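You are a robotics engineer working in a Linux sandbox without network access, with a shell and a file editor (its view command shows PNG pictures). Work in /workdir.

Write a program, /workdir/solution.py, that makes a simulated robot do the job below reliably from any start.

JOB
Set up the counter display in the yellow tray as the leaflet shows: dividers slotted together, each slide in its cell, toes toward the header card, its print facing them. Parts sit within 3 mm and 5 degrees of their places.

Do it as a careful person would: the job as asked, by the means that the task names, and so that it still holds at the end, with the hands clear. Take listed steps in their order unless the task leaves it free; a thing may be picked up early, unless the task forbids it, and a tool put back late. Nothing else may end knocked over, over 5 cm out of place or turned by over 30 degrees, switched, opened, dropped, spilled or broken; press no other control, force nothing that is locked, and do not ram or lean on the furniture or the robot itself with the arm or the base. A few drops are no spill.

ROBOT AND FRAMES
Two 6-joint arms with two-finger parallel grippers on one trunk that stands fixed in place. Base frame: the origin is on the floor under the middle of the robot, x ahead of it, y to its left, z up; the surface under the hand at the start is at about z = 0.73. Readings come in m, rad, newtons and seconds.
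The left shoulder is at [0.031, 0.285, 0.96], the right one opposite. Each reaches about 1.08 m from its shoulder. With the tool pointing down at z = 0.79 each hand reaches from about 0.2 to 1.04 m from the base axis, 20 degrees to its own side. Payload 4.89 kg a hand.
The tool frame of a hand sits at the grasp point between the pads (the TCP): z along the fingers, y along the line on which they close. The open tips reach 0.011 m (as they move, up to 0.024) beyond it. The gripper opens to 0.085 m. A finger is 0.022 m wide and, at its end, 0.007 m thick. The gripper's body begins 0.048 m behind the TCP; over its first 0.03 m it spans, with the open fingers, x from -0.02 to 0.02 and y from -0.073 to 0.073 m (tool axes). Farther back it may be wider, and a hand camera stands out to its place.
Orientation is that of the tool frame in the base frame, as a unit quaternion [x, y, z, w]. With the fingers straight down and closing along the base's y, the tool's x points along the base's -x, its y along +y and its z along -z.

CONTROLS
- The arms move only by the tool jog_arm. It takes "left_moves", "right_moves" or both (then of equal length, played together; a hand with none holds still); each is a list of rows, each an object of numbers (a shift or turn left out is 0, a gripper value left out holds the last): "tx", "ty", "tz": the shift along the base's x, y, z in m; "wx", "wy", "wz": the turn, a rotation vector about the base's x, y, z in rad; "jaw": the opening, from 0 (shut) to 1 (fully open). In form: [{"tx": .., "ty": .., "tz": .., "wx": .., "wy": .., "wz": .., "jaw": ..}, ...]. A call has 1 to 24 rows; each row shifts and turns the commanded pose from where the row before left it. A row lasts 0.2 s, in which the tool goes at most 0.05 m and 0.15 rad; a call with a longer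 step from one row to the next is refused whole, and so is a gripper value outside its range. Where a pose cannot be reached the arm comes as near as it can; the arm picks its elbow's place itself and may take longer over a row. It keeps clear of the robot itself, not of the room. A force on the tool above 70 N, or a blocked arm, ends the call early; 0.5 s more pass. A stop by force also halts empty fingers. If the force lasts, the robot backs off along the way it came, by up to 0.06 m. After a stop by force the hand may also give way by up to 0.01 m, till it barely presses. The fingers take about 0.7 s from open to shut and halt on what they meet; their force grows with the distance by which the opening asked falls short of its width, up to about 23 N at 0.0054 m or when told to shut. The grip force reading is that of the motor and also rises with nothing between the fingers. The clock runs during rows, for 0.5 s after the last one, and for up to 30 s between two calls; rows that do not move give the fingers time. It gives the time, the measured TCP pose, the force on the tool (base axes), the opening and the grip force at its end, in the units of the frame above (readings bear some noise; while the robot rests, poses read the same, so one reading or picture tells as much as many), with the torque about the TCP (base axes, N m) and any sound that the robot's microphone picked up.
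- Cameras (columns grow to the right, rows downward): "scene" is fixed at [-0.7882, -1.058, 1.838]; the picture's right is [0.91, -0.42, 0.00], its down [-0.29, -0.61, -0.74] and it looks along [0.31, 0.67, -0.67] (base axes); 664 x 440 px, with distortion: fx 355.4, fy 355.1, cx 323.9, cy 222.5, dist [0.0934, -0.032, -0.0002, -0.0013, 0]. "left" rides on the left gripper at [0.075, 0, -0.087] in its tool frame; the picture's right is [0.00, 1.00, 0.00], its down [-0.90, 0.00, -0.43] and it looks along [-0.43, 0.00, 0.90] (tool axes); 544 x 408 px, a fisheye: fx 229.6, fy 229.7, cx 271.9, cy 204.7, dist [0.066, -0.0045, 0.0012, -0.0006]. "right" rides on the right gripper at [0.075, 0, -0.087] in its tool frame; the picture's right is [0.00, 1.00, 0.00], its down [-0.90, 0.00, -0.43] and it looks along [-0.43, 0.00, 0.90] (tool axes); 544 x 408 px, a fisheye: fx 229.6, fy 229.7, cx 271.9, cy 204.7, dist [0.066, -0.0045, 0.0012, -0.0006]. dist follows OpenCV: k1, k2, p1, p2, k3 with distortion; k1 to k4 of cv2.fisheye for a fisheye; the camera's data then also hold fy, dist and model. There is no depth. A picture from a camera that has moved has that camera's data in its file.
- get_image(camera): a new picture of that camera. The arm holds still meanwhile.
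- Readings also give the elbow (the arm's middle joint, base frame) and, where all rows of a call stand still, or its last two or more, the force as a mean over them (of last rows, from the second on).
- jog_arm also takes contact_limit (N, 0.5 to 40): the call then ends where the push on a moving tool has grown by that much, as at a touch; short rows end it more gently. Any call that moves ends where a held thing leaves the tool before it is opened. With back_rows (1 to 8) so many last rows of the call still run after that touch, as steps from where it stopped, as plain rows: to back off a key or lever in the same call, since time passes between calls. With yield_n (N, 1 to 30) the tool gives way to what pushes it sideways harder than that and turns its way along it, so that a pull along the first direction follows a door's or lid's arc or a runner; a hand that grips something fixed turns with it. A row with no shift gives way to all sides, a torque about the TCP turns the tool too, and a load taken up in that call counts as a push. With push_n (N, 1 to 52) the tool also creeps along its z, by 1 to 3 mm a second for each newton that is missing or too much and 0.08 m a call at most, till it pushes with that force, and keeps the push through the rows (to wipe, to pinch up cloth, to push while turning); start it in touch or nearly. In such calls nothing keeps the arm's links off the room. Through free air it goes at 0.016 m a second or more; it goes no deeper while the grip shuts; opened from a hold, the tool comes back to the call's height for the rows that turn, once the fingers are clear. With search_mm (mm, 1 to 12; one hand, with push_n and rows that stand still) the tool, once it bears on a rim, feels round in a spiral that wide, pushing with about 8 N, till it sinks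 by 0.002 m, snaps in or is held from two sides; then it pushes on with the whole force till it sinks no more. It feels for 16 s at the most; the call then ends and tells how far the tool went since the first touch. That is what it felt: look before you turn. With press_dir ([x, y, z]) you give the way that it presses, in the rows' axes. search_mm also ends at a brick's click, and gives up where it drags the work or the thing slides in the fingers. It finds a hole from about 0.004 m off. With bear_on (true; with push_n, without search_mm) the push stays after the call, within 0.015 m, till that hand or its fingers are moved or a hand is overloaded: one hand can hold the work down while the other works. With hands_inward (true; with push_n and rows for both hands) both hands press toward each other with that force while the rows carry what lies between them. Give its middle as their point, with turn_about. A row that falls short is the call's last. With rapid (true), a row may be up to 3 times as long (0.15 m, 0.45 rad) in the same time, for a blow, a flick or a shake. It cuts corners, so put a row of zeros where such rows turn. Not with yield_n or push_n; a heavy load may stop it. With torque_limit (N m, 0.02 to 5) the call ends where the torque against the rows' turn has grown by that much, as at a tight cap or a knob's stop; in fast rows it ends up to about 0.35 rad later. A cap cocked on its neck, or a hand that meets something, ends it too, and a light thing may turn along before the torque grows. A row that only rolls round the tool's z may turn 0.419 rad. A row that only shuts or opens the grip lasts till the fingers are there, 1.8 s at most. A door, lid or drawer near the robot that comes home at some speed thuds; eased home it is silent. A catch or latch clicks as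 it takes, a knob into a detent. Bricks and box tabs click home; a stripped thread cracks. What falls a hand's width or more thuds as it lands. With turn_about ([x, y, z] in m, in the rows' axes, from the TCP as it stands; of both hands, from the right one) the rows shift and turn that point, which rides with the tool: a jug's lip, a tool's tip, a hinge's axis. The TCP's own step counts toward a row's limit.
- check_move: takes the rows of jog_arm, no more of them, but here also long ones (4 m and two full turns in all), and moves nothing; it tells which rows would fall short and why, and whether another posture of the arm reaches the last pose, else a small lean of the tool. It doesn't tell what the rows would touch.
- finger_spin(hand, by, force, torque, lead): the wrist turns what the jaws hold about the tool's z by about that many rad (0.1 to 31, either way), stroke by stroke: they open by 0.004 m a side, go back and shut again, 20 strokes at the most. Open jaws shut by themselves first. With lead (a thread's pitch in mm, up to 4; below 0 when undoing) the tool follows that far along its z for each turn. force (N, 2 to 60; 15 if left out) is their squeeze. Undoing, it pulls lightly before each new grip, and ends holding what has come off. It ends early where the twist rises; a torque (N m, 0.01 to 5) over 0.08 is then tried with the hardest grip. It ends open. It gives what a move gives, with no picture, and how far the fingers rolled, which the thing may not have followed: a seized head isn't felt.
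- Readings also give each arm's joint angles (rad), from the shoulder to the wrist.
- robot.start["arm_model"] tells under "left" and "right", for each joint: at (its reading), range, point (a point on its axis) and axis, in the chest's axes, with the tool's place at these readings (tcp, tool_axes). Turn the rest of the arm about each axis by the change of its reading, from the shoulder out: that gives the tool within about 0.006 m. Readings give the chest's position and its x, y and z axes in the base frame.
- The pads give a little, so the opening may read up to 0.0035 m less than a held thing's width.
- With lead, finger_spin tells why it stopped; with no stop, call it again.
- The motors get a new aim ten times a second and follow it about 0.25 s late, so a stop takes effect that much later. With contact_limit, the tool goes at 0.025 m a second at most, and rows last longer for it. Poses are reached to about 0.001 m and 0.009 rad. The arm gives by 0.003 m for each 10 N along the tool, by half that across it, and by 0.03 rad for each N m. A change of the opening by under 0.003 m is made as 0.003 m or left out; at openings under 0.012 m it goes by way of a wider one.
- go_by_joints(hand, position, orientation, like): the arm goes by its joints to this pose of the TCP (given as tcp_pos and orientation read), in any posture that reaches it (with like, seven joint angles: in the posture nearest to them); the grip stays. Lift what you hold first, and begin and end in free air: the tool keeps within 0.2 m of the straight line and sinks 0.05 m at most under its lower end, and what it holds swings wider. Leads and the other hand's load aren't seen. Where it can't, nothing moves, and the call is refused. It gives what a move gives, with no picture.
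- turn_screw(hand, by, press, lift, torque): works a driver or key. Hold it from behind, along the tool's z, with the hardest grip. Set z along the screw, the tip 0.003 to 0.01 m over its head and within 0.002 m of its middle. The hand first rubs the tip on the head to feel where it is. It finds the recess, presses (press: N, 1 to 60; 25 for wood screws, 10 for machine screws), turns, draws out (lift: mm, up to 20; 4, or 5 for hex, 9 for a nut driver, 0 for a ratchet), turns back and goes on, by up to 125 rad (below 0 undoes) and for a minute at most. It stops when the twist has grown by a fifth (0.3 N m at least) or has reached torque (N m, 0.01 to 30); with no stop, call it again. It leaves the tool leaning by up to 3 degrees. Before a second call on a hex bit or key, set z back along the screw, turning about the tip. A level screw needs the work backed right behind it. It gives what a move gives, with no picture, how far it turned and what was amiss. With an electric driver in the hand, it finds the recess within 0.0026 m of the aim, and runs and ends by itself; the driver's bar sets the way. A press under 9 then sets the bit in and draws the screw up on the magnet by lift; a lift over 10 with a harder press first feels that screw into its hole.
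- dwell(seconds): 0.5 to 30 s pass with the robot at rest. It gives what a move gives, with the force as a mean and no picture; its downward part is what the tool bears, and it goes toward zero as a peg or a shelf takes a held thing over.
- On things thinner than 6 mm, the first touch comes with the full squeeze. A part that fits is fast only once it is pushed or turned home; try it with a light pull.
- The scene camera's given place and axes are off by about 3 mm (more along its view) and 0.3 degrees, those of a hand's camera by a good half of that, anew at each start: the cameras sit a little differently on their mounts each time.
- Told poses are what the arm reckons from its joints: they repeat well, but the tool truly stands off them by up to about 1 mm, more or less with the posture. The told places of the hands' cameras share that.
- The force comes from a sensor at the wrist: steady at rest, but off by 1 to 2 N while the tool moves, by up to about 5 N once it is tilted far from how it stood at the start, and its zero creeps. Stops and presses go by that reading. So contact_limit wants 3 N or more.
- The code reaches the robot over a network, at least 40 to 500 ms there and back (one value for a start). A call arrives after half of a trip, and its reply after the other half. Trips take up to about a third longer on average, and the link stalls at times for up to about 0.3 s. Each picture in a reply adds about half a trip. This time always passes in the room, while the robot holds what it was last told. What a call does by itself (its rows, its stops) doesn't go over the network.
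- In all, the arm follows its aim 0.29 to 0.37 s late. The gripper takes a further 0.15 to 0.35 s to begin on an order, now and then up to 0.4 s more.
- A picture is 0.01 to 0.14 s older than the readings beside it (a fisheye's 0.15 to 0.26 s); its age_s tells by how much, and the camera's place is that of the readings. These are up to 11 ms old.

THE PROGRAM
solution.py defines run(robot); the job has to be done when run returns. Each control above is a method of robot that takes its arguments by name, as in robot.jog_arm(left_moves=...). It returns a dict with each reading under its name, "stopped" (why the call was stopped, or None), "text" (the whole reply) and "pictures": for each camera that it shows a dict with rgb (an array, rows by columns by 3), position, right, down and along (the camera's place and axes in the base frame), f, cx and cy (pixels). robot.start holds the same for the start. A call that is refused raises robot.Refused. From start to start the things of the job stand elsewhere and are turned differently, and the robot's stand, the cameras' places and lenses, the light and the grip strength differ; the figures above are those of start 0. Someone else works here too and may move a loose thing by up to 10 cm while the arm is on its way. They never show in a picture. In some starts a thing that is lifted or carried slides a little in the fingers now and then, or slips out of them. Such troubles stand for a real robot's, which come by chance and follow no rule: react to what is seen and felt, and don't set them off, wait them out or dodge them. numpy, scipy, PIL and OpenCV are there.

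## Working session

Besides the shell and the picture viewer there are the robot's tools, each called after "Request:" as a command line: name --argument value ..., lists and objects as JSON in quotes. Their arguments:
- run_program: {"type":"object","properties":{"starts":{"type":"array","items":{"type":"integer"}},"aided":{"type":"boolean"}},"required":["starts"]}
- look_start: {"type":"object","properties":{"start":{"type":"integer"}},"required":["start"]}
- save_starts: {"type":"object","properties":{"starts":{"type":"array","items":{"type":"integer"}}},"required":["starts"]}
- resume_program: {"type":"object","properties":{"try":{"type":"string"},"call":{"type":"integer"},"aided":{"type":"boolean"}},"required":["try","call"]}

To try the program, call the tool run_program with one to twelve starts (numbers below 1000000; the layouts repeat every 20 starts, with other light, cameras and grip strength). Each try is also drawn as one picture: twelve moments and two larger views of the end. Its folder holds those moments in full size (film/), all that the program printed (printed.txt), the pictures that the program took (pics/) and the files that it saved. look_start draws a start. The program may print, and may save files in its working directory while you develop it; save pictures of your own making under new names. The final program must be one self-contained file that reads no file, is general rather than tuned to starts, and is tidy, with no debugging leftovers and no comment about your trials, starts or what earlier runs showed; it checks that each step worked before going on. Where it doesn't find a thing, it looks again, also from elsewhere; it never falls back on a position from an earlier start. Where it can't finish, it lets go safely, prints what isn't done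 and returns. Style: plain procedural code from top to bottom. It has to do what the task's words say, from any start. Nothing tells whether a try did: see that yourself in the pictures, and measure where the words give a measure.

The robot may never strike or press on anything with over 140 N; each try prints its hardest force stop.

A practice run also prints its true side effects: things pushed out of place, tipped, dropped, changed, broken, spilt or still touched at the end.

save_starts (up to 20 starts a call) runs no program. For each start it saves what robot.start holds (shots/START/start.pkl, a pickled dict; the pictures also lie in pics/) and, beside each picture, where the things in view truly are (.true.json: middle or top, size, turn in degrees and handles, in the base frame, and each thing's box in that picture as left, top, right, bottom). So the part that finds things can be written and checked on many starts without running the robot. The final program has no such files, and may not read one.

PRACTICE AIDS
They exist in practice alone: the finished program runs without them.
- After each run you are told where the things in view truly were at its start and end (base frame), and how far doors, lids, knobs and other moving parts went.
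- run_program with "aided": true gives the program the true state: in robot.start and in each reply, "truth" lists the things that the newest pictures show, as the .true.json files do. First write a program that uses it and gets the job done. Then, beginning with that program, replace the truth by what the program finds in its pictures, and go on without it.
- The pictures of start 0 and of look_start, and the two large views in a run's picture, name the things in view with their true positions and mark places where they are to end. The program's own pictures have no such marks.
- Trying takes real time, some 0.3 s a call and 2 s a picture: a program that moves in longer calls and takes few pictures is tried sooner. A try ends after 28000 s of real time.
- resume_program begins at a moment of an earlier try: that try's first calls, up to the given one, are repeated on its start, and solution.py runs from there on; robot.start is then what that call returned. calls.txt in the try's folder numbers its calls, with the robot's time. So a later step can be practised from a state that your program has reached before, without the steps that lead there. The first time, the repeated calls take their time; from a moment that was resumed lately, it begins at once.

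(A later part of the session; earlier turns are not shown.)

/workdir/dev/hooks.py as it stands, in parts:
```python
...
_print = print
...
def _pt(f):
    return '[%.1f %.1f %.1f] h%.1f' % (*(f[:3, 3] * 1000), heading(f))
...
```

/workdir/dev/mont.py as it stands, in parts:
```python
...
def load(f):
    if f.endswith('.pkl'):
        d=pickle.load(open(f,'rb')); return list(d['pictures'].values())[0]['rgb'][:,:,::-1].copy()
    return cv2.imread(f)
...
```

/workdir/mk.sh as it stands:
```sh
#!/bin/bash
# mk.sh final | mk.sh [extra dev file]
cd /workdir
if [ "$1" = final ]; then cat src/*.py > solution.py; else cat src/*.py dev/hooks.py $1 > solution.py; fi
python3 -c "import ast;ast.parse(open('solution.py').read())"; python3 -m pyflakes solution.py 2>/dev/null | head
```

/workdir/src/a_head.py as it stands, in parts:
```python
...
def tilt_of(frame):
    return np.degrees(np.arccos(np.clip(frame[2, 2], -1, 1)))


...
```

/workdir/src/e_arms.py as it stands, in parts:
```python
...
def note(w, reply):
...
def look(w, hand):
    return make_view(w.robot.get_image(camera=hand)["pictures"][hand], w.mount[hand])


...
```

Request:
run_program --starts '[105,101,103,104,106,107]' --aided true

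```text
start 105: the program ran to its end; ended at 323 s after 131 calls; force stops 0; side effects: none; picture: runs/013_start105/film.png
truly, at the start (base frame, m): display tray middle [0.72, 0.154, 0.756], turned 93.0 degrees; three-slot divider middle [0.853, 0.429, 0.755], turned 1.0 degrees; one-slot divider middle [0.852, 0.467, 0.755], turned 1.0 degrees; one-slot divider middle [0.854, 0.391, 0.755], turned 1.0 degrees; one-slot divider middle [0.855, 0.353, 0.755], turned 1.0 degrees; header card middle [0.851, 0.502, 0.805], turned 1.0 degrees; blue slide middle [0.81, -0.138, 0.752], turned -97.0 degrees; blue slide middle [0.627, -0.223, 0.752], turned -95.0 degrees; pink slide middle [0.836, -0.308, 0.752], turned -89.0 degrees; pink slide middle [0.634, -0.044, 0.752], turned -95.0 degrees; orange slide middle [0.651, -0.326, 0.752], turned -77.0 degrees; orange slide middle [0.818, -0.046, 0.752], turned -96.0 degrees; green slide middle [0.656, -0.124, 0.752], turned -91.0 degrees; green slide middle [0.851, -0.225, 0.752], turned -83.0 degrees; card stand middle [0.853, 0.429, 0.741], turned -89.0 degrees
truly, at the end (base frame, m): display tray middle [0.696, 0.151, 0.756], turned 92.0 degrees; three-slot divider middle [0.698, 0.152, 0.751], turned -88.0 degrees; one-slot divider middle [0.852, 0.467, 0.755], turned 1.0 degrees; one-slot divider middle [0.697, 0.151, 0.751], turned 2.0 degrees; one-slot divider middle [0.695, 0.218, 0.751], turned 2.0 degrees; header card middle [0.851, 0.501, 0.805], turned 1.0 degrees; blue slide middle [0.81, -0.138, 0.752], turned -97.0 degrees; blue slide middle [0.627, -0.223, 0.752], turned -95.0 degrees; pink slide middle [0.836, -0.308, 0.752], turned -89.0 degrees; pink slide middle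 [0.634, -0.044, 0.752], turned -95.0 degrees; orange slide middle [0.651, -0.326, 0.752], turned -77.0 degrees; orange slide middle [0.818, -0.046, 0.752], turned -96.0 degrees; green slide middle [0.656, -0.124, 0.752], turned -91.0 degrees; green slide middle [0.851, -0.225, 0.752], turned -83.0 degrees; yellow sole layer middle [0.655, 0.694, 0.745], turned -90.0 degrees
109 Trying again: the left hand did not get to its place (stopped in row 7 (left hand): the held thing left the tool; the commanded pose is now the measured one).
113 Trying again: the card is lost.
116 Trying again: the card is lost.
119 Trying again: the card is lost.
122 Trying again: the card is lost.
125 Trying again: the card is lost.
128 Trying again: the card is lost.
131 Stopped: the card is lost. Not done: a long divider, keeping the tray within reach, a slide (blue), a slide (blue), a slide (pink), a slide (pink), a slide (orange), a slide (orange), a slide (green), a slide (green), checking the slides, the header card, putting the tray back, the last check.
131 END real 388 s, sim 322 s, calls 131, looks 39

start 101: the program ran to its end; ended at 803 s after 343 calls; force stops 0; side effects: none; picture: runs/013_start101/film.png
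truly, at the start (base frame, m): display tray middle [0.672, 0.055, 0.756], turned -91.0 degrees; three-slot divider middle [0.757, 0.321, 0.755], turned -5.0 degrees; one-slot divider middle [0.76, 0.359, 0.755], turned -5.0 degrees; one-slot divider middle [0.753, 0.283, 0.755], turned -5.0 degrees; one-slot divider middle [0.75, 0.245, 0.755], turned -5.0 degrees; header card middle [0.763, 0.393, 0.805], turned -5.0 degrees; blue slide middle [0.805, -0.242, 0.752], turned -95.0 degrees; blue slide middle [0.577, -0.318, 0.752], turned -93.0 degrees; pink slide middle [0.898, -0.375, 0.752], turned -82.0 degrees; pink slide middle [0.575, -0.16, 0.752], turned -83.0 degrees; orange slide middle [0.571, -0.393, 0.752], turned -92.0 degrees; orange slide middle [0.794, -0.156, 0.752], turned -97.0 degrees; green slide middle [0.6, -0.242, 0.752], turned -93.0 degrees; green slide middle [0.728, -0.328, 0.752], turned -92.0 degrees; card stand middle [0.757, 0.321, 0.741], turned -95.0 degrees
truly, at the end (base frame, m): display tray middle [0.671, 0.054, 0.756], turned -91.0 degrees; three-slot divider middle [0.669, 0.054, 0.751], turned -91.0 degrees; one-slot divider middle [0.67, 0.12, 0.751], turned -1.0 degrees; one-slot divider middle [0.67, 0.054, 0.751], turned -1.0 degrees; one-slot divider middle [0.668, -0.014, 0.751], turned -1.0 degrees; header card middle [0.82, 0.051, 0.801], turned -91.0 degrees; blue slide middle [0.745, 0.153, 0.756], turned -91.0 degrees; blue slide middle [0.743, 0.086, 0.756], turned -92.0 degrees; pink slide middle [0.743, 0.019, 0.756], turned -91.0 degrees; pink slide middle [0.742, -0.048, 0.756], turned -92.0 degrees; orange slide middle [0.599, 0.156, 0.756], turned -90.0 degrees; orange slide middle [0.597, 0.09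, 0.756], turned -92.0 degrees; green slide middle [0.596, 0.021, 0.756], turned -92.0 degrees; green slide middle [0.595, -0.045, 0.756], turned -91.0 degrees; yellow sole layer middle [0.605, 0.594, 0.745], turned -90.0 degrees; black sole layer middle [0.605, 0.682, 0.745], turned -90.0 degrees
138 Trying again: the blue slide is not where it was.
205 Trying again: the orange slide is not where it was.
217 Trying again: the right hand did not get to its place (stopped in row 8 (right hand): the held thing left the tool; the commanded pose is now the measured one).
312 Trying again: the card stand is not where it was.
343 END real 887 s, sim 803 s, calls 343, looks 99

start 103: the program ran to its end; ended at 624 s after 299 calls; force stops 0; side effects: none; picture: runs/013_start103/film.png
truly, at the start (base frame, m): display tray middle [0.673, -0.068, 0.756], turned -89.0 degrees; three-slot divider middle [0.811, 0.216, 0.755], turned 14.0 degrees; one-slot divider middle [0.802, 0.253, 0.755], turned 14.0 degrees; one-slot divider middle [0.82, 0.179, 0.755], turned 14.0 degrees; one-slot divider middle [0.829, 0.143, 0.755], turned 14.0 degrees; header card middle [0.794, 0.287, 0.805], turned 14.0 degrees; blue slide middle [0.786, -0.336, 0.752], turned -85.0 degrees; blue slide middle [0.588, -0.421, 0.752], turned -96.0 degrees; pink slide middle [0.838, -0.524, 0.752], turned -90.0 degrees; pink slide middle [0.599, -0.263, 0.752], turned -84.0 degrees; orange slide middle [0.574, -0.516, 0.752], turned -95.0 degrees; orange slide middle [0.769, -0.256, 0.752], turned -93.0 degrees; green slide middle [0.609, -0.342, 0.752], turned -88.0 degrees; green slide middle [0.804, -0.416, 0.752], turned -86.0 degrees; card stand middle [0.811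, 0.216, 0.741], turned -76.0 degrees
truly, at the end (base frame, m): display tray middle [0.672, -0.067, 0.756], turned -90.0 degrees; three-slot divider middle [0.669, -0.067, 0.751], turned -90.0 degrees; one-slot divider middle [0.668, 0.0, 0.751], turned 1.0 degrees; one-slot divider middle [0.669, -0.067, 0.751], turned 0.0 degrees; one-slot divider middle [0.669, -0.134, 0.751], turned 0.0 degrees; header card middle [0.82, -0.065, 0.801], turned -90.0 degrees; blue slide middle [0.743, 0.034, 0.756], turned -89.0 degrees; blue slide middle [0.743, -0.034, 0.756], turned -91.0 degrees; pink slide middle [0.744, -0.1, 0.756], turned -90.0 degrees; pink slide middle [0.744, -0.167, 0.756], turned -90.0 degrees; orange slide middle [0.596, 0.032, 0.756], turned -90.0 degrees; orange slide middle [0.597, -0.034, 0.756], turned -91.0 degrees; green slide middle [0.598, -0.101, 0.756], turned -90.0 degrees; green slide middle [0.598, -0.169, 0.756], turned -90.0 degrees; yellow sole layer middle [0.605, 0.494, 0.745], turned -90.0 degrees; black sole layer middle [0.605, 0.582, 0.745], turned -90.0 degrees
299 END real 731 s, sim 624 s, calls 299, looks 85

start 104: the program ran to its end; ended at 1058 s after 449 calls; force stops 0; side effects: none; picture: runs/013_start104/film.png
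truly, at the start (base frame, m): display tray middle [0.582, 0.162, 0.756], turned -93.0 degrees; three-slot divider middle [0.658, 0.462, 0.755], turned 24.0 degrees; one-slot divider middle [0.643, 0.497, 0.755], turned 24.0 degrees; one-slot divider middle [0.674, 0.428, 0.755], turned 24.0 degrees; one-slot divider middle [0.69, 0.393, 0.755], turned 24.0 degrees; header card middle [0.628, 0.529, 0.805], turned 24.0 degrees; blue slide middle [0.675, -0.126, 0.752], turned -85.0 degrees; blue slide middle [0.488, -0.224, 0.752], turned -86.0 degrees; pink slide middle [0.707, -0.313, 0.752], turned -104.0 degrees; pink slide middle [0.479, -0.047, 0.752], turned -76.0 degrees; orange slide middle [0.536, -0.33, 0.752], turned -99.0 degrees; orange slide middle [0.664, -0.04, 0.752], turned -92.0 degrees; green slide middle [0.493, -0.145, 0.752], turned -85.0 degrees; green slide middle [0.668, -0.224, 0.752], turned -89.0 degrees; card stand middle [0.658, 0.462, 0.741], turned -66.0 degrees
truly, at the end (base frame, m): display tray middle [0.582, 0.165, 0.756], turned -94.0 degrees; three-slot divider middle [0.58, 0.165, 0.751], turned -94.0 degrees; one-slot divider middle [0.584, 0.232, 0.751], turned -4.0 degrees; one-slot divider middle [0.579, 0.165, 0.751], turned -4.0 degrees; one-slot divider middle [0.576, 0.098, 0.751], turned -4.0 degrees; header card middle [0.73, 0.156, 0.801], turned -94.0 degrees; blue slide middle [0.659, 0.26, 0.756], turned -94.0 degrees; blue slide middle [0.654, 0.193, 0.756], turned -94.0 degrees; pink slide middle [0.65, 0.126, 0.756], turned -94.0 degrees; pink slide middle [0.646, 0.06, 0.756], turned -94.0 degrees; orange slide middle [0.513, 0.27, 0.756], turned -94.0 degrees; orange slide middle [0.509, 0.202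, 0.756], turned -94.0 degrees; green slide middle [0.506, 0.136, 0.756], turned -95.0 degrees; green slide middle [0.5, 0.069, 0.756], turned -94.0 degrees; card stand middle [0.658, 0.464, 0.741], turned -66.0 degrees; yellow sole layer middle [0.505, 0.694, 0.745], turned -90.0 degrees
109 Trying again: the left hand did not get to its place (stopped in row 5 (left hand): the force on the tool changed by as much as was asked; the commanded pose now lies on the row's line, as far along as the tool got).
121 Trying again: the left hand did not get to its place (stopped in row 5 (left hand): the force on the tool changed by as much as was asked; the commanded pose now lies on the row's line, as far along as the tool got).
169 Trying again: the slide is not in the fingers.
207 Trying again: the slide is not in the fingers.
263 Trying again: the right hand did not get to its place (stopped in row 2 (right hand): the held thing left the tool; the commanded pose is now the measured one).
372 Trying again: the slide is not in the fingers.
389 Trying again: the slide is not in the fingers.
427 Trying again: the header card did not enter its slot.
449 END real 1306 s, sim 1058 s, calls 449, looks 125

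start 106: the program ran to its end; ended at 894 s after 368 calls; force stops 0; side effects: none; picture: runs/013_start106/film.png
truly, at the start (base frame, m): display tray middle [0.773, 0.041, 0.756], turned -85.0 degrees; three-slot divider middle [0.762, 0.364, 0.755], turned -7.0 degrees; one-slot divider middle [0.767, 0.402, 0.755], turned -7.0 degrees; one-slot divider middle [0.757, 0.326, 0.755], turned -7.0 degrees; one-slot divider middle [0.752, 0.289, 0.755], turned -7.0 degrees; header card middle [0.771, 0.436, 0.805], turned -7.0 degrees; blue slide middle [0.857, -0.247, 0.752], turned -84.0 degrees; blue slide middle [0.684, -0.322, 0.752], turned -84.0 degrees; pink slide middle [0.915, -0.448, 0.752], turned 83.0 degrees; pink slide middle [0.696, -0.157, 0.752], turned -87.0 degrees; orange slide middle [0.696, -0.408, 0.752], turned -85.0 degrees; orange slide middle [0.87, -0.158, 0.752], turned -87.0 degrees; green slide middle [0.696, -0.234, 0.752], turned -88.0 degrees; green slide middle [0.858, -0.347, 0.752], turned -90.0 degrees; card stand middle [0.762, 0.364, 0.741], turned -97.0 degrees
truly, at the end (base frame, m): display tray middle [0.772, 0.044, 0.756], turned -86.0 degrees; three-slot divider middle [0.769, 0.044, 0.751], turned -86.0 degrees; one-slot divider middle [0.764, 0.11, 0.751], turned 4.0 degrees; one-slot divider middle [0.769, 0.044, 0.751], turned 4.0 degrees; one-slot divider middle [0.774, -0.023, 0.751], turned 4.0 degrees; header card middle [0.919, 0.055, 0.801], turned -86.0 degrees; blue slide middle [0.836, 0.149, 0.756], turned -86.0 degrees; blue slide middle [0.839, 0.082, 0.756], turned -87.0 degrees; pink slide middle [0.845, 0.015, 0.756], turned -86.0 degrees; pink slide middle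 [0.85, -0.052, 0.756], turned -87.0 degrees; orange slide middle [0.688, 0.138, 0.756], turned -86.0 degrees; orange slide middle [0.694, 0.071, 0.756], turned -87.0 degrees; green slide middle [0.698, 0.005, 0.756], turned -86.0 degrees; green slide middle [0.703, -0.062, 0.756], turned -87.0 degrees; yellow sole layer middle [0.705, 0.594, 0.745], turned -90.0 degrees; card stand middle [0.762, 0.367, 0.741], turned -98.0 degrees
93 Trying again: the left hand did not get to its place (stopped in row 5 (left hand): the force on the tool changed by as much as was asked; the commanded pose now lies on the row's line, as far along as the tool got).
267 Trying again: the slide is not in the fingers.
368 END real 1078 s, sim 894 s, calls 368, looks 102

start 107: the program ran to its end; ended at 632 s after 300 calls; force stops 0; side effects: none; picture: runs/013_start107/film.png
truly, at the start (base frame, m): display tray middle [0.705, 0.001, 0.756], turned -82.0 degrees; three-slot divider middle [0.695, 0.292, 0.755], turned 8.0 degrees; one-slot divider middle [0.69, 0.329, 0.755], turned 8.0 degrees; one-slot divider middle [0.701, 0.254, 0.755], turned 8.0 degrees; one-slot divider middle [0.706, 0.216, 0.755], turned 8.0 degrees; header card middle [0.685, 0.364, 0.805], turned 8.0 degrees; blue slide middle [0.79, -0.298, 0.752], turned -89.0 degrees; blue slide middle [0.617, -0.377, 0.752], turned -89.0 degrees; pink slide middle [0.795, -0.468, 0.752], turned 80.0 degrees; pink slide middle [0.597, -0.202, 0.752], turned -88.0 degrees; orange slide middle [0.603, -0.472, 0.752], turned -95.0 degrees; orange slide middle [0.756, -0.208, 0.752], turned -94.0 degrees; green slide middle [0.592, -0.286, 0.752], turned -95.0 degrees; green slide middle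 [0.801, -0.371, 0.752], turned -91.0 degrees; card stand middle [0.695, 0.292, 0.741], turned -82.0 degrees
truly, at the end (base frame, m): display tray middle [0.703, -0.001, 0.756], turned -83.0 degrees; three-slot divider middle [0.701, -0.002, 0.751], turned -83.0 degrees; one-slot divider middle [0.693, 0.065, 0.751], turned 7.0 degrees; one-slot divider middle [0.7, -0.002, 0.751], turned 7.0 degrees; one-slot divider middle [0.709, -0.068, 0.751], turned 7.0 degrees; header card middle [0.85, 0.017, 0.801], turned -83.0 degrees; blue slide middle [0.762, 0.107, 0.756], turned -83.0 degrees; blue slide middle [0.769, 0.04, 0.756], turned -84.0 degrees; pink slide middle [0.778, -0.026, 0.756], turned -83.0 degrees; pink slide middle [0.788, -0.092, 0.756], turned -83.0 degrees; orange slide middle [0.616, 0.089, 0.756], turned -83.0 degrees; orange slide middle [0.624, 0.023, 0.756], turned -84.0 degrees; green slide middle [0.633, -0.045, 0.756], turned -83.0 degrees; green slide middle [0.641, -0.111, 0.756], turned -83.0 degrees; yellow sole layer middle [0.605, 0.544, 0.745], turned -90.0 degrees; black sole layer middle [0.605, 0.632, 0.745], turned -90.0 degrees
300 END real 779 s, sim 632 s, calls 300, looks 85
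```

```bash
cd /workdir && awk '$1>=98 && $1<=117' runs/013_start105/log.txt | cut -c1-260
```

```text
 98  228 insert_card<set_divider: LOOK right one-slo[0.697, 0.151, 0.751] y2 t0
 98  228 insert_card<set_divider: tray [694.3 152.7 730.0] y-178.2 p0.0 r0.0 sh0.94
 98  228 insert_card<set_divider: SEATED True
 99  234 travel<park: r [450.0 -449.3 999.4] h-0.0 F[0.2, 0.5, 0.1] w85.1 g0.0 
 99  234 === 6 set_divider ('long', 0.067)
100  239 travel<find_stand: l [714.5 419.3 966.5] h92.4 F[-0.1, 0.6, -0.2] w85.1 g0.1 
101  239 find_stand<set_divider: LOOK left 
101  239 find_stand<set_divider: found [853.9 428.0 730.0] y1.1 p0.0 r0.0
102  245 travel<take_card: l [713.5 463.7 920.4] h1.1 F[0.4, -0.3, 0.7] w15.6 g0.0 
103  245 take_card<set_divider: LOOK left 
103  245 see_stand<take_card: fit [854.0 428.9 730.0] y1.1 p0.0 r0.0 sh0.98
104  248 take_card<set_divider: l [713.1 464.2 819.6] h1.0 F[-0.6, -0.4, -0.1] w15.6 g0.1 
105  248 take_card<set_divider: LOOK left 
105  248 see_stand<take_card: fit [854.6 428.9 730.0] y1.0 p0.0 r0.0 sh0.98
106  250 take_card<set_divider: l [713.8 464.7 810.2] h1.0 F[-0.3, -0.3, 0.5] w15.6 g0.1 
107  252 feel<take_card: l [714.0 464.6 779.4] h1.1 F[-0.3, 0.3, 0.3] w15.6 g0.1 
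108  254 set_jaws<take_card: l [714.0 464.6 779.4] h1.1 F[-0.5, 0.3, 0.3] w2.8 g36.5 
109  256 take_card<set_divider: l [713.6 464.4 839.4] h1.1 F[0.0, 0.2, 0.4] w0.0 g33.6 STOP stopped in row 7 (left hand): the held thing left the tool; the commanded pose is now the measured one
109  256 MOVE FAILED left [713.6 464.4 839.4] h1.1 wanted [714.0 464.5 840.0] h1.0 slack 0.377 time: 256.2 left_tcp_pos: [0.7136, 0.4644, 0.8394] left_orientation: [-0.01, 0.97, 0.0, 0.245] left_contact_force: [0.0, 0.2, 0.4] left_torque: [-0.03, 0.05, -0.03] 
109  256 PRINT Trying again: the left hand did not get to its place (stopped in row 7 (left hand): the held thing left the tool; the commanded pose is now the measured one).
110  260 travel<park: l [450.0 449.9 999.9] h0.2 F[0.1, 0.6, 0.4] w0.0 g33.3 
111  265 travel<find_tray: l [674.9 49.9 1042.9] h-0.3 F[-0.5, 1.1, 0.0] w85.1 g0.2 
112  265 find_tray<start_afresh: LOOK left 
112  265 find_tray<start_afresh: found [696.5 150.6 730.0] y-178.1 p0.0 r0.0
113  270 travel<park: l [450.9 449.5 999.4] h0.2 F[-0.3, 0.6, 0.3] w85.1 g0.1 
113  270 PRINT Trying again: the card is lost.
114  274 travel<find_tray: l [674.7 50.1 1042.9] h-0.2 F[-0.7, 0.6, -0.4] w85.1 g0.0 
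115  274 find_tray<start_afresh: LOOK left 
115  274 find_tray<start_afresh: found [696.4 150.3 730.0] y-178.1 p0.0 r0.0
116  278 travel<park: l [450.1 449.6 999.7] h0.2 F[0.5, 0.0, 0.1] w85.1 g0.0 
116  278 PRINT Trying again: the card is lost.
117  282 travel<find_tray: l [674.5 49.9 1042.8] h-0.1 F[-0.5, 1.1, -1.0] w85.1 g0.1 
```

```bash
cd /workdir && awk '($1>=100 && $1<=130) || ($1>=160 && $1<=182) || ($1>=203 && $1<=208) || ($1>=258 && $1<=264)|| ($1>=368 && $1<=373) || ($1>=385 && $1<=390) || ($1>=415 && $1<=445)' runs/013_start104/log.txt | grep -v "find_stray\|park\|find_tray" | cut -c1-200
```

```text
100  228 feel<take_card: l [516.5 442.9 780.0] h23.7 F[-1.1, -0.2, 1.1] w15.9 g0.0 
101  230 set_jaws<take_card: l [516.8 442.8 779.2] h23.7 F[-1.5, -0.5, 1.1] w3.0 g35.9 
102  232 take_card<set_divider: l [516.4 442.8 840.0] h23.7 F[-0.9, -0.5, -0.1] w3.0 g36.2 
103  238 insert_card<set_divider: l [444.9 236.7 834.4] h-3.1 F[-1.2, -0.8, 0.2] w3.0 g35.9 
104  238 insert_card<set_divider: LOOK left one-slo[0.582, 0.229, 0.81] y-3 t0
104  238 see_tray<insert_card: tray [581.7 162.9 730.0] y-3.3 p0.0 r0.0 sh0.97
105  243 travel<watch_from: r [603.5 63.3 927.9] h96.6 F[-0.9, 0.0, -1.9] w85.1 g0.0 
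106  243 see_card<insert_card: LOOK right 
106  243 see_card<insert_card: tray [579.0 161.1 730.0] y-3.2 p0.0 r0.0 sh0.52
106  243 see_card<insert_card: fit [581.2 227.1 793.8] y-3.0 p0.3 r-0.1 sh0.96 intray [-1.5 66.0 63.8] y0.2 p0.3 r-0.1
107  244 insert_card<set_divider: l [444.3 238.9 825.9] h-3.2 F[-1.1, -0.8, 1.0] w3.0 g35.5 
108  246 lower_long<insert_card: l [445.9 237.7 817.5] h-3.2 F[-0.7, 0.2, 0.9] w3.0 g36.4 
109  248 lower_long<insert_card: l [446.4 237.6 807.8] h-3.7 F[-0.9, 0.3, 0.0] w3.0 g36.5 STOP stopped in row 5 (left hand): the force on the tool changed by as much as was asked; the commanded pose n
109  248 MOVE FAILED left [446.4 237.6 807.8] h-3.7 wanted [445.8 238.1 794.7] h-3.3 slack 0.608 time: 247.6 left_tcp_pos: [0.4464, 0.2376, 0.8078] left_orientation: [0.032, 0.97, -0.004, 0.242] left_
109  248 PRINT Trying again: the left hand did not get to its place (stopped in row 5 (left hand): the force on the tool changed by as much as was asked; the commanded pose now lies on the row's line,
115  270 insert_card<set_divider: l [441.6 236.4 832.6] h-3.3 F[-0.9, -1.0, 0.8] w3.0 g35.7 
116  270 insert_card<set_divider: LOOK left one-slo[0.579, 0.229, 0.809] y-3 t0
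116  270 see_tray<insert_card: tray [581.7 163.2 730.0] y-3.5 p0.0 r0.0 sh0.97
117  275 travel<watch_from: r [603.6 63.7 927.5] h96.6 F[-0.2, 0.0, -1.8] w85.1 g0.2 
118  275 see_card<insert_card: LOOK right 
118  275 see_card<insert_card: tray [579.3 161.5 730.0] y-3.4 p0.0 r0.0 sh0.53
118  275 see_card<insert_card: fit [579.4 226.7 792.5] y-3.2 p0.1 r0.0 sh0.93 intray [-3.8 65.1 62.5] y0.2 p0.1 r0.0
119  277 insert_card<set_divider: l [444.0 238.9 826.2] h-3.8 F[-0.9, -0.5, 1.0] w3.0 g35.8 
120  279 lower_long<insert_card: l [445.3 239.3 816.9] h-3.3 F[-0.9, 0.0, 0.2] w3.0 g35.9 
121  280 lower_long<insert_card: l [445.5 239.0 808.1] h-3.3 F[-1.6, -0.5, -0.1] w3.0 g36.0 STOP stopped in row 5 (left hand): the force on the tool changed by as much as was asked; the commanded pose
121  280 MOVE FAILED left [445.5 239.0 808.1] h-3.3 wanted [445.1 239.1 794.6] h-3.5 slack 0.610 time: 280.2 left_tcp_pos: [0.4455, 0.239, 0.8081] left_orientation: [0.028, 0.969, -0.006, 0.244] left_
121  280 PRINT Trying again: the left hand did not get to its place (stopped in row 5 (left hand): the force on the tool changed by as much as was asked; the commanded pose now lies on the row's line,
127  303 insert_card<set_divider: l [441.2 238.6 832.3] h-3.8 F[-1.6, -0.5, 0.7] w3.0 g36.4 
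128  303 insert_card<set_divider: LOOK left one-slo[0.579, 0.23, 0.799] y-4 t4
128  303 see_tray<insert_card: tray [581.8 163.8 730.0] y-3.6 p0.0 r0.0 sh0.96
129  308 travel<watch_from: r [603.5 65.0 927.4] h95.8 F[-1.3, -0.3, -1.6] w85.1 g0.1 
130  308 see_card<insert_card: LOOK right 
130  308 see_card<insert_card: tray [579.0 162.3 730.0] y-3.5 p0.0 r0.0 sh0.57
130  308 see_card<insert_card: fit [576.2 226.8 783.0] y-3.8 p4.0 r0.0 sh0.98 intray [-6.8 64.2 53.0] y-0.3 p4.0 r0.0
161  378 travel<find_slide: r [618.3 10.6 936.3] h86.4 F[0.4, -0.2, 0.4] w85.1 g0.1 
162  378 find_slide<take_from_table: LOOK right 
162  378 find_slide<take_from_table: blue [673.4 -126.6 730.0] y4.8 p0.0 r0.0 | [651.5 195.8 730.0] y-5.2 p0.0 r0.0
164  385 travel<look_down_on: r [675.1 -157.6 810.3] h-85.0 F[-0.8, 0.6, -0.7] w85.1 g0.1 
165  385 look_down_on<read_slide: LOOK right 
165  385 read_slide<take_from_table: fit [673.7 -126.1 730.0] y4.3 p0.0 r0.0 sh0.90 intray [113.4 -283.0 0.0] y7.9 p0.0 r0.0
165  385 read_slide<take_from_table: WORD L0.88 R0.48
166  387 take_slide<take_from_table: r [687.8 -128.5 805.6] h-85.6 F[-1.3, -0.3, -1.0] w66.2 g0.1 
167  390 feel<take_slide: r [688.0 -128.6 773.6] h-86.0 F[-1.3, 0.0, -0.5] w66.2 g0.1 
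168  393 set_jaws<take_slide: r [688.1 -128.4 773.6] h-86.2 F[-1.1, 0.3, -1.5] w36.6 g0.6 
169  395 set_jaws<take_slide: r [688.2 -128.3 773.3] h-86.2 F[-0.9, -0.1, -1.2] w65.9 g0.1 
169  395 PRINT Trying again: the slide is not in the fingers.
181  436 travel<find_slide: r [563.3 -422.9 936.3] h-93.5 F[0.3, 0.3, -0.3] w85.1 g0.0 
182  436 find_slide<take_from_table: LOOK right 
182  436 find_slide<take_from_table: blue 
203  479 look_down_on<settle_slide: LOOK right blue sl[0.659, 0.26, 0.756] y-94 t0
203  479 see_tray<settle_slide: tray [579.1 163.8 730.0] y-3.6 p0.0 r0.0 sh0.66
203  479 settle_slide<set_slide: fit [658.4 259.4 734.0] y-4.7 p0.0 r0.0 sh0.95 intray [73.2 100.3 4.0] y-1.1 p0.0 r0.0
204  481 take_slide<settle_slide: r [671.3 255.5 809.9] h-94.4 F[-0.7, -0.7, -1.1] w66.2 g0.1 
205  484 feel<take_slide: r [671.3 254.6 776.7] h-95.0 F[-0.5, 0.5, -0.8] w66.2 g0.0 
206  486 set_jaws<take_slide: r [671.3 254.0 776.0] h-95.0 F[-0.1, -0.3, -0.7] w38.1 g0.1 
207  488 set_jaws<take_slide: r [671.6 254.0 777.3] h-95.1 F[-0.4, 0.1, -0.8] w66.2 g0.1 
207  488 PRINT Trying again: the slide is not in the fingers.
258  607 travel<look_down_on: r [484.7 -79.0 810.7] h-76.1 F[0.0, -0.6, -1.1] w84.7 g0.0 
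259  607 look_down_on<read_slide: LOOK right 
259  607 read_slide<take_from_table: fit [477.9 -47.9 730.0] y14.3 p0.0 r0.0 sh0.98 intray [-87.8 -216.8 0.0] y17.7 p0.0 r0.0
259  607 read_slide<take_from_table: WORD L0.26 R0.80
260  609 take_slide<take_from_table: r [491.4 -47.8 805.6] h-76.1 F[-0.2, -0.7, -1.3] w65.9 g0.1 
261  612 feel<take_slide: r [491.8 -47.8 773.3] h-75.6 F[-0.5, 0.6, -1.0] w65.9 g0.1 
262  615 set_jaws<take_slide: r [492.2 -48.1 775.2] h-75.8 F[-0.6, 0.2, 3.5] w31.4 g26.0 
263  616 travel<carry_slide: r [491.6 -48.2 804.2] h-75.8 F[-0.4, 0.0, -2.1] w34.0 g0.0 STOP stopped in row 2 (right hand): the held thing left the tool; the commanded pose is now the measured one
263  616 MOVE FAILED right [491.6 -48.2 804.2] h-75.8 wanted [656.7 54.4 839.6] h-93.5 slack 0.223 time: 615.8 left_tcp_pos: [0.4496, 0.4495, 0.9989] left_orientation: [0.0, 1.0, 0.001, 0.002] left_co
263  616 PRINT Trying again: the right hand did not get to its place (stopped in row 2 (right hand): the held thing left the tool; the commanded pose is now the measured one).
368  842 look_down_on<settle_slide: LOOK right green s[0.505, 0.135, 0.756] y-94 t0
368  842 see_tray<settle_slide: tray [578.5 162.8 730.0] y-3.7 p0.0 r0.0 sh0.98
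368  842 settle_slide<set_slide: fit [503.9 134.5 734.0] y-5.1 p0.0 r0.0 sh0.94 intray [-72.7 -33.0 4.0] y-1.4 p0.0 r0.0
369  844 take_slide<settle_slide: r [516.9 130.1 809.7] h-95.0 F[-0.6, -0.3, -0.9] w66.2 g0.0 
370  847 feel<take_slide: r [517.0 130.4 777.3] h-95.5 F[-0.8, -0.2, -0.1] w66.2 g0.1 
371  850 set_jaws<take_slide: r [517.2 130.1 776.9] h-95.1 F[-0.5, -0.4, -0.8] w43.7 g0.7 STOP stopped in row 3 (right hand): the held thing left the tool; the commanded pose is now the measured one
372  852 set_jaws<take_slide: r [517.2 130.1 777.2] h-95.1 F[-0.6, -0.3, -0.9] w66.2 g0.1 
372  852 PRINT Trying again: the slide is not in the fingers.
385  892 look_down_on<settle_slide: LOOK right 
385  892 see_tray<settle_slide: tray [578.6 162.8 730.0] y-3.7 p0.0 r0.0 sh0.97
385  892 settle_slide<set_slide: fit [503.5 134.6 734.0] y-5.4 p0.0 r0.0 sh0.90 intray [-73.1 -33.0 4.0] y-1.7 p0.0 r0.0
386  894 take_slide<settle_slide: r [516.6 130.1 808.9] h-95.6 F[-1.1, 0.1, -0.8] w66.2 g0.1 
387  897 feel<take_slide: r [516.6 130.2 778.2] h-95.6 F[-0.7, -0.2, -0.5] w66.2 g0.1 
388  900 set_jaws<take_slide: r [516.3 129.7 778.2] h-95.2 F[-0.8, -0.4, -0.5] w34.4 g0.0 
389  902 set_jaws<take_slide: r [516.1 129.7 778.0] h-95.2 F[-0.8, -0.4, -0.5] w66.2 g0.1 
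389  902 PRINT Trying again: the slide is not in the fingers.
415  967 take_card<set_header: l [628.2 535.3 900.7] h23.7 F[0.4, -0.9, 1.6] w35.2 g0.0 
416  970 feel<take_card: l [628.1 534.1 870.1] h23.7 F[0.6, -0.9, 1.2] w35.2 g0.0 
417  972 set_jaws<take_card: l [628.1 533.8 870.2] h23.7 F[0.6, -1.4, 0.8] w3.0 g35.5 
418  974 take_card<set_header: l [627.9 534.9 929.8] h23.7 F[0.5, -1.2, 0.0] w3.0 g35.7 
420  983 insert_card<set_header: l [719.4 154.2 929.9] h-93.7 F[0.6, -1.1, -0.1] w3.0 g35.6 
421  983 insert_card<set_header: LOOK left header [0.719, 0.155, 0.865] y-94 t0
421  983 see_tray<insert_card: tray [580.7 165.8 730.0] y-3.7 p0.0 r0.0 sh0.89
422  988 travel<watch_from: r [561.1 167.6 928.3] h-3.7 F[-0.1, 0.1, 0.3] w85.1 g0.1 
423  988 see_card<insert_card: LOOK right 
423  988 see_card<insert_card: tray [576.8 163.4 730.0] y-3.6 p0.0 r0.0 sh0.79
423  988 see_card<insert_card: fit [716.7 153.8 797.4] y-93.6 p0.3 r-0.0 sh0.94 intray [140.3 -0.9 67.4] y-90.0 p0.3 r-0.0
424  990 insert_card<set_header: l [720.6 155.1 924.6] h-93.7 F[1.0, -1.1, 0.7] w3.0 g35.2 
425  992 lower_header<insert_card: l [721.9 156.1 908.6] h-93.7 F[0.6, -0.6, 0.8] w3.0 g35.5 
426  994 lower_header<insert_card: l [730.0 155.7 907.9] h-93.6 F[-1.2, -0.7, 0.9] w3.0 g34.9 
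427  996 feel<lower_header: l [729.9 155.5 897.7] h-93.6 F[-0.1, -1.4, 1.4] w3.0 g35.5 STOP stopped in row 7 (left hand): the force on the tool changed by as much as was asked; the commanded pose now 
427  996 PRINT Trying again: the header card did not enter its slot.
434 1023 insert_card<set_header: l [721.4 154.1 931.3] h-93.5 F[0.0, -1.4, 0.3] w3.0 g36.1 
435 1023 insert_card<set_header: LOOK left header [0.721, 0.155, 0.867] y-94 t0
435 1023 see_tray<insert_card: tray [582.7 166.0 730.0] y-3.8 p0.0 r0.0 sh0.93
436 1029 travel<watch_from: r [564.0 167.3 928.1] h-3.8 F[0.2, -0.3, 0.8] w85.1 g0.1 
437 1029 see_card<insert_card: LOOK right 
437 1029 see_card<insert_card: tray [579.6 163.7 730.0] y-3.7 p0.0 r0.0 sh0.97
437 1029 see_card<insert_card: fit [719.7 154.7 798.9] y-93.4 p0.5 r-0.2 sh0.92 intray [140.3 -0.0 68.9] y-89.7 p0.5 r-0.2
438 1030 insert_card<set_header: l [721.8 155.1 923.9] h-94.1 F[0.2, -1.3, 0.3] w3.0 g35.6 
439 1032 lower_header<insert_card: l [723.1 155.0 908.7] h-93.6 F[0.3, -1.2, 0.6] w3.0 g35.6 
440 1034 lower_header<insert_card: l [731.7 155.2 907.4] h-93.9 F[-1.0, -0.7, 0.0] w3.0 g35.4 
441 1037 feel<lower_header: l [731.2 155.4 892.5] h-94.0 F[0.2, -0.4, 0.8] w3.0 g35.6 
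442 1040 feel<lower_header: l [730.1 154.4 869.2] h-93.9 F[1.5, -0.9, 0.4] w3.0 g35.6 
443 1042 set_jaws<let_go: l [730.0 155.3 869.1] h-93.9 F[1.3, -0.5, 0.2] w30.0 g0.1 
444 1044 let_go<insert_card: l [729.8 154.4 919.0] h-93.9 F[1.0, -1.0, 0.8] w30.0 g0.2 
445 1044 insert_card<set_header: LOOK right header [0.73, 0.156, 0.801] y-94 t0
445 1044 seated<insert_card: fit [727.9 155.1 733.0] y-93.7 p0.2 r-1.0 sh0.80 intray [148.5 1.0 3.0] y-90.0 p0.2 r-1.0
445 1044 insert_card<set_header: SEATED True
```

```bash
cd /workdir && awk '($1>=169 && $1<=201) || ($1>=208 && $1<=222) || ($1>=264 && $1<=276)|| ($1>=373 && $1<=384) || ($1>=390 && $1<=404)' runs/013_start104/log.txt | grep  "STRAY\|sl\[\| s\[\|set_jaws\|settle_slide<set_slide: fit" | cut -c1-200; echo; awk '($1>=88 && $1<=94) || ($1>=260 && $1<=282)' runs/013_start106/log.txt | grep -v "travel<find_stray\|park\|find_tray" | cut -c1-200; echo; grep -h "set_jaws<take_slide" runs/013_*/log.txt | awk '{print $(NF-1),$NF}' | grep -v "w6" | sort | uniq -c | awk '{printf "%s %s x%s; ",$2,$3,$1}'
```

```text
169  395 set_jaws<take_slide: r [688.2 -128.3 773.3] h-86.2 F[-0.9, -0.1, -1.2] w65.9 g0.1 
179  426 find_stray<set_slide: STRAY [673.5 -126.5 729.3] y3.5 p1.5 r-4.6
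191  459 set_jaws<take_slide: r [687.1 -127.3 774.7] h-86.3 F[-1.0, 0.9, 2.5] w35.2 g6.8 
193  464 see_slide<carry_slide: LOOK right blue sl[0.658, 0.262, 0.817] y-94 t3
196  469 see_slide<lay_slide: LOOK right blue sl[0.658, 0.258, 0.762] y-92 t7
200  475 set_jaws<let_go: r [673.3 253.1 780.0] h-93.2 F[-1.1, 0.0, -1.2] w61.4 g0.2 
219  522 find_stray<set_slide: STRAY [657.4 257.8 734.4] y-4.9 p2.5 r-4.4
222  532 settle_slide<set_slide: fit [657.8 259.9 734.0] y-4.7 p0.0 r0.0 sh0.92 intray [72.9 100.6 4.0] y-1.2 p0.0 r0.0
266  624 find_tray<start_afresh: LOOK left pink sl[0.483, -0.047, 0.752] y-74 t0
273  645 find_stray<set_slide: STRAY [481.1 -48.0 728.6] y15.9 p1.7 r-1.5
382  882 find_stray<set_slide: STRAY [503.3 134.2 732.1] y-5.8 p1.6 r0.1
399  932 find_stray<set_slide: STRAY [502.6 134.7 731.8] y-6.5 p0.9 r1.8
402  941 settle_slide<set_slide: fit [502.5 134.8 734.0] y-5.8 p0.0 r0.0 sh0.96 intray [-74.1 -33.0 4.0] y-2.2 p0.0 r0.0

 88  223 insert_card<set_divider: LOOK left one-slo[0.746, 0.04, 0.809] y4 t0
 88  223 see_tray<insert_card: tray [746.4 40.6 730.0] y4.3 p0.0 r0.0 sh0.95
 89  228 travel<watch_from: r [785.4 -122.0 926.8] h103.9 F[-0.5, -1.7, -2.0] w85.3 g0.1 
 90  228 see_card<insert_card: LOOK right 
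 90  228 see_card<insert_card: tray [746.5 39.8 730.0] y4.4 p0.0 r0.0 sh0.72
 90  228 see_card<insert_card: fit [746.5 38.9 793.3] y4.3 p0.3 r-0.0 sh0.93 intray [0.0 -0.9 63.3] y-0.1 p0.3 r-0.0
 91  230 insert_card<set_divider: l [721.9 38.0 823.8] h4.5 F[0.5, -0.5, 0.6] w2.9 g23.5 
 92  232 lower_long<insert_card: l [723.2 39.6 815.5] h4.5 F[-0.2, 0.2, 0.5] w2.9 g22.9 
 93  234 lower_long<insert_card: l [723.2 39.5 805.5] h4.4 F[0.4, 0.7, -0.2] w2.9 g23.7 STOP stopped in row 5 (left hand): the force on the tool changed by as much as was asked; the commanded pose now
 93  234 MOVE FAILED left [723.2 39.5 805.5] h4.4 wanted [723.2 38.9 793.0] h4.3 slack 0.160 time: 233.8 left_tcp_pos: [0.7232, 0.0395, 0.8055] left_orientation: [-0.038, 0.999, -0.001, 0.005] left_co
 93  234 PRINT Trying again: the left hand did not get to its place (stopped in row 5 (left hand): the force on the tool changed by as much as was asked; the commanded pose now lies on the row's line,
260  638 travel<find_slide: r [833.8 -542.9 935.7] h-85.7 F[-0.1, -0.3, -0.7] w85.3 g0.1 
261  638 find_slide<take_from_table: LOOK right 
261  638 find_slide<take_from_table: green [858.1 -346.8 730.0] y-0.5 p0.0 r0.0
262  642 travel<look_down_on: r [858.1 -378.0 809.9] h-90.7 F[0.3, -0.6, -0.9] w85.3 g0.1 
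263  642 look_down_on<read_slide: LOOK right 
263  642 read_slide<take_from_table: fit [857.7 -347.2 730.0] y0.4 p0.0 r0.0 sh0.97 intray [84.4 -396.9 0.0] y-4.0 p0.0 r0.0
263  642 read_slide<take_from_table: WORD L0.34 R0.73
264  644 take_slide<take_from_table: r [871.0 -350.3 805.1] h-89.7 F[0.2, -1.3, -1.2] w66.0 g0.0 
265  647 feel<take_slide: r [871.4 -350.7 774.4] h-89.7 F[-0.2, -0.7, -1.1] w66.0 g0.1 
266  649 set_jaws<take_slide: r [871.4 -350.7 774.3] h-89.7 F[-0.1, -0.9, -0.9] w34.1 g0.2 
267  651 set_jaws<take_slide: r [871.4 -350.7 774.3] h-89.7 F[-0.4, -0.8, -0.7] w66.0 g0.0 
267  651 PRINT Trying again: the slide is not in the fingers.
273  673 find_stray<set_slide: LOOK right 
275  679 find_stray<set_slide: LOOK right 
277  684 find_stray<set_slide: LOOK right 
277  684 find_stray<set_slide: STRAY [885.2 -401.9 728.6] y4.2 p1.5 r1.5
279  696 travel<find_slide: r [831.1 -540.5 936.9] h-86.3 F[0.0, -0.2, -0.8] w85.3 g0.0 
280  696 find_slide<take_from_table: LOOK right 
280  696 find_slide<take_from_table: green [886.0 -402.1 730.0] y3.6 p0.0 r0.0
281  699 travel<look_down_on: r [888.6 -433.6 809.7] h-86.2 F[-0.2, -0.9, -0.8] w85.3 g0.1 
282  699 look_down_on<read_slide: LOOK right 
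282  699 read_slide<take_from_table: fit [885.6 -402.1 730.0] y4.3 p0.0 r0.0 sh0.97 intray [108.2 -453.8 0.0] y-0.1 p0.0 r0.0
282  699 read_slide<take_from_table: WORD L0.35 R0.76

measured one x1; w31.4 g26.0 x1; w34.1 g0.2 x1; w34.4 g0.0 x1; w35.2 g6.8 x1; w35.2 g6.9 x1; w35.2 g7.3 x1; w35.2 g7.5 x1; w35.2 g7.9 x1; w35.5 g6.2 x1; w35.5 g6.7 x1; w35.6 g6.9 x1; w35.7 g3.8 x1; w35.7 g7.3 x2; w35.7 g7.4 x2; w35.9 g5.3 x1; w36.0 g5.4 x1; w36.0 g6.3 x1; w36.0 g6.6 x1; w36.0 g6.8 x1; w36.0 g7.2 x1; w36.0 g7.4 x1; w36.0 g7.6 x2; w36.0 g7.7 x1; w36.4 g6.0 x1; w36.4 g6.2 x2; w36.4 g6.3 x1; w36.4 g6.8 x3; w36.4 g7.3 x1; w36.4 g7.4 x1; w36.6 g0.6 x1; w36.6 g16.0 x1; w36.7 g7.1 x1; w36.7 g7.2 x1; w36.7 g7.7 x1; w36.9 g5.9 x1; w36.9 g6.6 x1; w36.9 g7.0 x2; w36.9 g7.2 x2; w37.3 g7.5 x1; w38.1 g0.1 x1; 
```

```bash
cd /workdir && awk '($1>=136 && $1<=139) || ($1>=203 && $1<=232) || ($1>=308 && $1<=320)' runs/013_start101/log.txt | grep -v "travel<find_stray\|park\|find_tray" | cut -c1-220; head -5 runs/013_start104/calls.txt; sed -n 168p runs/013_start104/calls.txt
```

```text
137  324 travel<look_down_on: r [807.9 -212.1 810.2] h81.7 F[-0.2, 0.0, 0.5] w85.3 g0.0 
138  324 look_down_on<read_slide: LOOK right 
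138  324 read_slide<take_from_table: fit [804.9 -241.3 730.0] y171.9 p0.0 r0.0 sh0.25 intray [136.9 -293.5 0.0] y172.7 p0.0 r0.0
138  324 PRINT Trying again: the blue slide is not where it was.
203  474 find_slide<take_from_table: LOOK right 
203  474 find_slide<take_from_table: orange [572.2 -393.0 730.0] y-2.6 p0.0 r0.0
204  478 travel<look_down_on: r [571.1 -424.2 809.4] h-92.2 F[-0.2, -0.1, 0.5] w85.3 g0.0 
205  478 look_down_on<read_slide: LOOK right orange [0.654, -0.393, 0.752] y-92 t0
205  478 read_slide<take_from_table: fit [576.2 -400.9 730.0] y8.5 p0.0 r0.0 sh0.14 intray [-89.7 -456.3 0.0] y9.3 p0.0 r0.0
205  478 PRINT Trying again: the orange slide is not where it was.
210  497 travel<find_slide: r [681.6 -537.8 935.7] h-90.7 F[-0.8, -0.1, 0.3] w85.3 g0.0 
211  497 find_slide<take_from_table: LOOK right 
211  497 find_slide<take_from_table: orange [654.4 -392.7 730.0] y-3.5 p0.0 r0.0
212  500 travel<look_down_on: r [651.4 -423.7 810.1] h-93.5 F[-0.1, -0.1, 0.3] w85.3 g0.1 
213  500 look_down_on<read_slide: LOOK right 
213  500 read_slide<take_from_table: fit [654.2 -392.4 730.0] y-2.8 p0.0 r0.0 sh0.98 intray [-11.8 -446.7 0.0] y-2.0 p0.0 r0.0
213  500 read_slide<take_from_table: WORD L0.86 R0.50
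214  502 take_slide<take_from_table: r [668.4 -396.4 805.3] h-93.1 F[-0.4, -0.7, 0.1] w66.2 g0.0 
215  505 feel<take_slide: r [667.4 -396.4 773.7] h-92.7 F[0.0, 0.1, 0.5] w66.2 g0.1 
216  508 set_jaws<take_slide: r [667.3 -396.6 774.6] h-92.7 F[-0.3, 0.2, 3.2] w36.4 g7.3 
217  510 travel<carry_slide: r [656.0 -288.0 838.6] h-92.2 F[-0.1, -0.1, 0.3] w32.8 g0.0 STOP stopped in row 8 (right hand): the held thing left the tool; the commanded pose is now the measured one
217  510 MOVE FAILED right [656.0 -288.0 838.6] h-92.2 wanted [610.4 150.9 839.6] h-90.9 slack 0.199 time: 510.2 left_tcp_pos: [0.4505, 0.4501, 1.0001] left_orientation: [0.0, 1.0, -0.001, -0.003] left_contact_force: [-0
217  510 PRINT Trying again: the right hand did not get to its place (stopped in row 8 (right hand): the held thing left the tool; the commanded pose is now the measured one).
223  530 find_stray<set_slide: LOOK right 
225  535 find_stray<set_slide: LOOK right 
227  541 find_stray<set_slide: LOOK right 
227  541 find_stray<set_slide: STRAY [637.4 -331.4 742.1] y-15.3 p-6.7 r14.8
228  546 travel<take_stray: r [642.9 -343.0 825.1] h74.7 F[0.1, 0.1, 0.8] w66.2 g0.1 
229  548 take_slide<take_stray: r [643.1 -343.2 816.9] h74.7 F[-0.5, 0.4, 0.1] w66.2 g0.1 
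230  551 feel<take_slide: r [643.0 -342.9 785.1] h74.8 F[0.2, 0.2, 0.4] w66.2 g0.1 
231  554 set_jaws<take_slide: r [643.1 -342.9 785.8] h74.8 F[0.7, -0.1, 1.0] w36.4 g6.8 
232  559 travel<carry_slide: r [610.4 154.6 837.6] h89.0 F[0.3, -0.6, -0.5] w36.4 g6.8 
308  716 find_stand<set_header: LOOK left 
308  716 find_stand<set_header: found None
309  721 travel<find_stand: l [644.4 354.4 966.4] h-0.7 F[-0.5, -1.0, 0.5] w85.0 g0.0 
310  721 find_stand<set_header: LOOK left 
310  721 find_stand<set_header: found [755.2 302.8 730.0] y174.9 p0.0 r0.0
311  725 travel<take_card: l [748.2 227.6 920.2] h-5.3 F[-0.7, -0.5, 0.1] w35.3 g0.0 
312  725 take_card<set_header: LOOK left 
312  725 see_stand<take_card: fit [755.3 302.9 730.0] y174.7 p0.0 r0.0 sh0.46
312  725 PRINT Trying again: the card stand is not where it was.
317  744 travel<find_stand: l [703.9 319.6 966.2] h89.3 F[-0.8, -0.6, 0.4] w85.3 g0.1 
318  744 find_stand<set_header: LOOK left 
318  744 find_stand<set_header: found [756.2 317.7 730.0] y-5.2 p0.0 r0.0
319  750 travel<take_card: l [763.4 393.5 920.4] h-5.0 F[-0.6, -0.7, 0.9] w35.3 g0.1 
320  750 take_card<set_header: LOOK left 
320  750 see_stand<take_card: fit [756.8 317.8 730.0] y-5.3 p0.0 r0.0 sh0.86
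1 2.5 s jog_arm
2 5.9 s jog_arm
3 6.1 s get_image
4 9.2 s jog_arm
5 9.4 s get_image
168 393.0 s jog_arm
```

```bash
cd /workdir && cat > /tmp/x1.py <<'E'

def _resume(robot):
    w = SimpleNamespace(robot=robot, **_pk.load(open('/workdir/runs/013_start104/w000.pkl', 'rb'))); note(w, robot.start)
    def st(tag, r): _print(tag, '%.1f' % r['time'], 'w%.1f g%.1f' % (r['right_grip_width'] * 1000, r['right_finger_force']), r['right_contact_force'], r['stopped'])
    z = {"tz": 0.0}
    for k in range(6):
        shut = (0.034, 0.034, 0.034, 0.028, 0.028, 0.028)[k]
        st('shut %.3f' % shut, robot.jog_arm(right_moves=[dict(z, jaw=shut / 0.085), z, z]))
        if k in (0, 3): look(w, "right")
        for _ in range(3): st('  wait', robot.jog_arm(right_moves=[z]))
        if k == 0: look(w, "right")
        st('open', robot.jog_arm(right_moves=[dict(z, jaw=0.066 / 0.085), z, z]))
    note(w, robot.jog_arm(right_moves=[{"tz": 0.04}, z, z]))
    for k in range(24):
        r = robot.jog_arm(right_moves=[{"tz": 0.004 * (1 if k % 4 < 2 else -1)}] * 2 + [z, z]); note(w, r)
        _print(_pt(w.at['right']), 'tilt %.2f' % tilt_of(w.at['right']))
    for k in range(6):
        r = robot.jog_arm(right_moves=[z, z]); note(w, r)
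        _print('still', _pt(w.at['right']), 'tilt %.2f' % tilt_of(w.at['right']))
E
./mk.sh /tmp/x1.py
```

```text
(no output)
```

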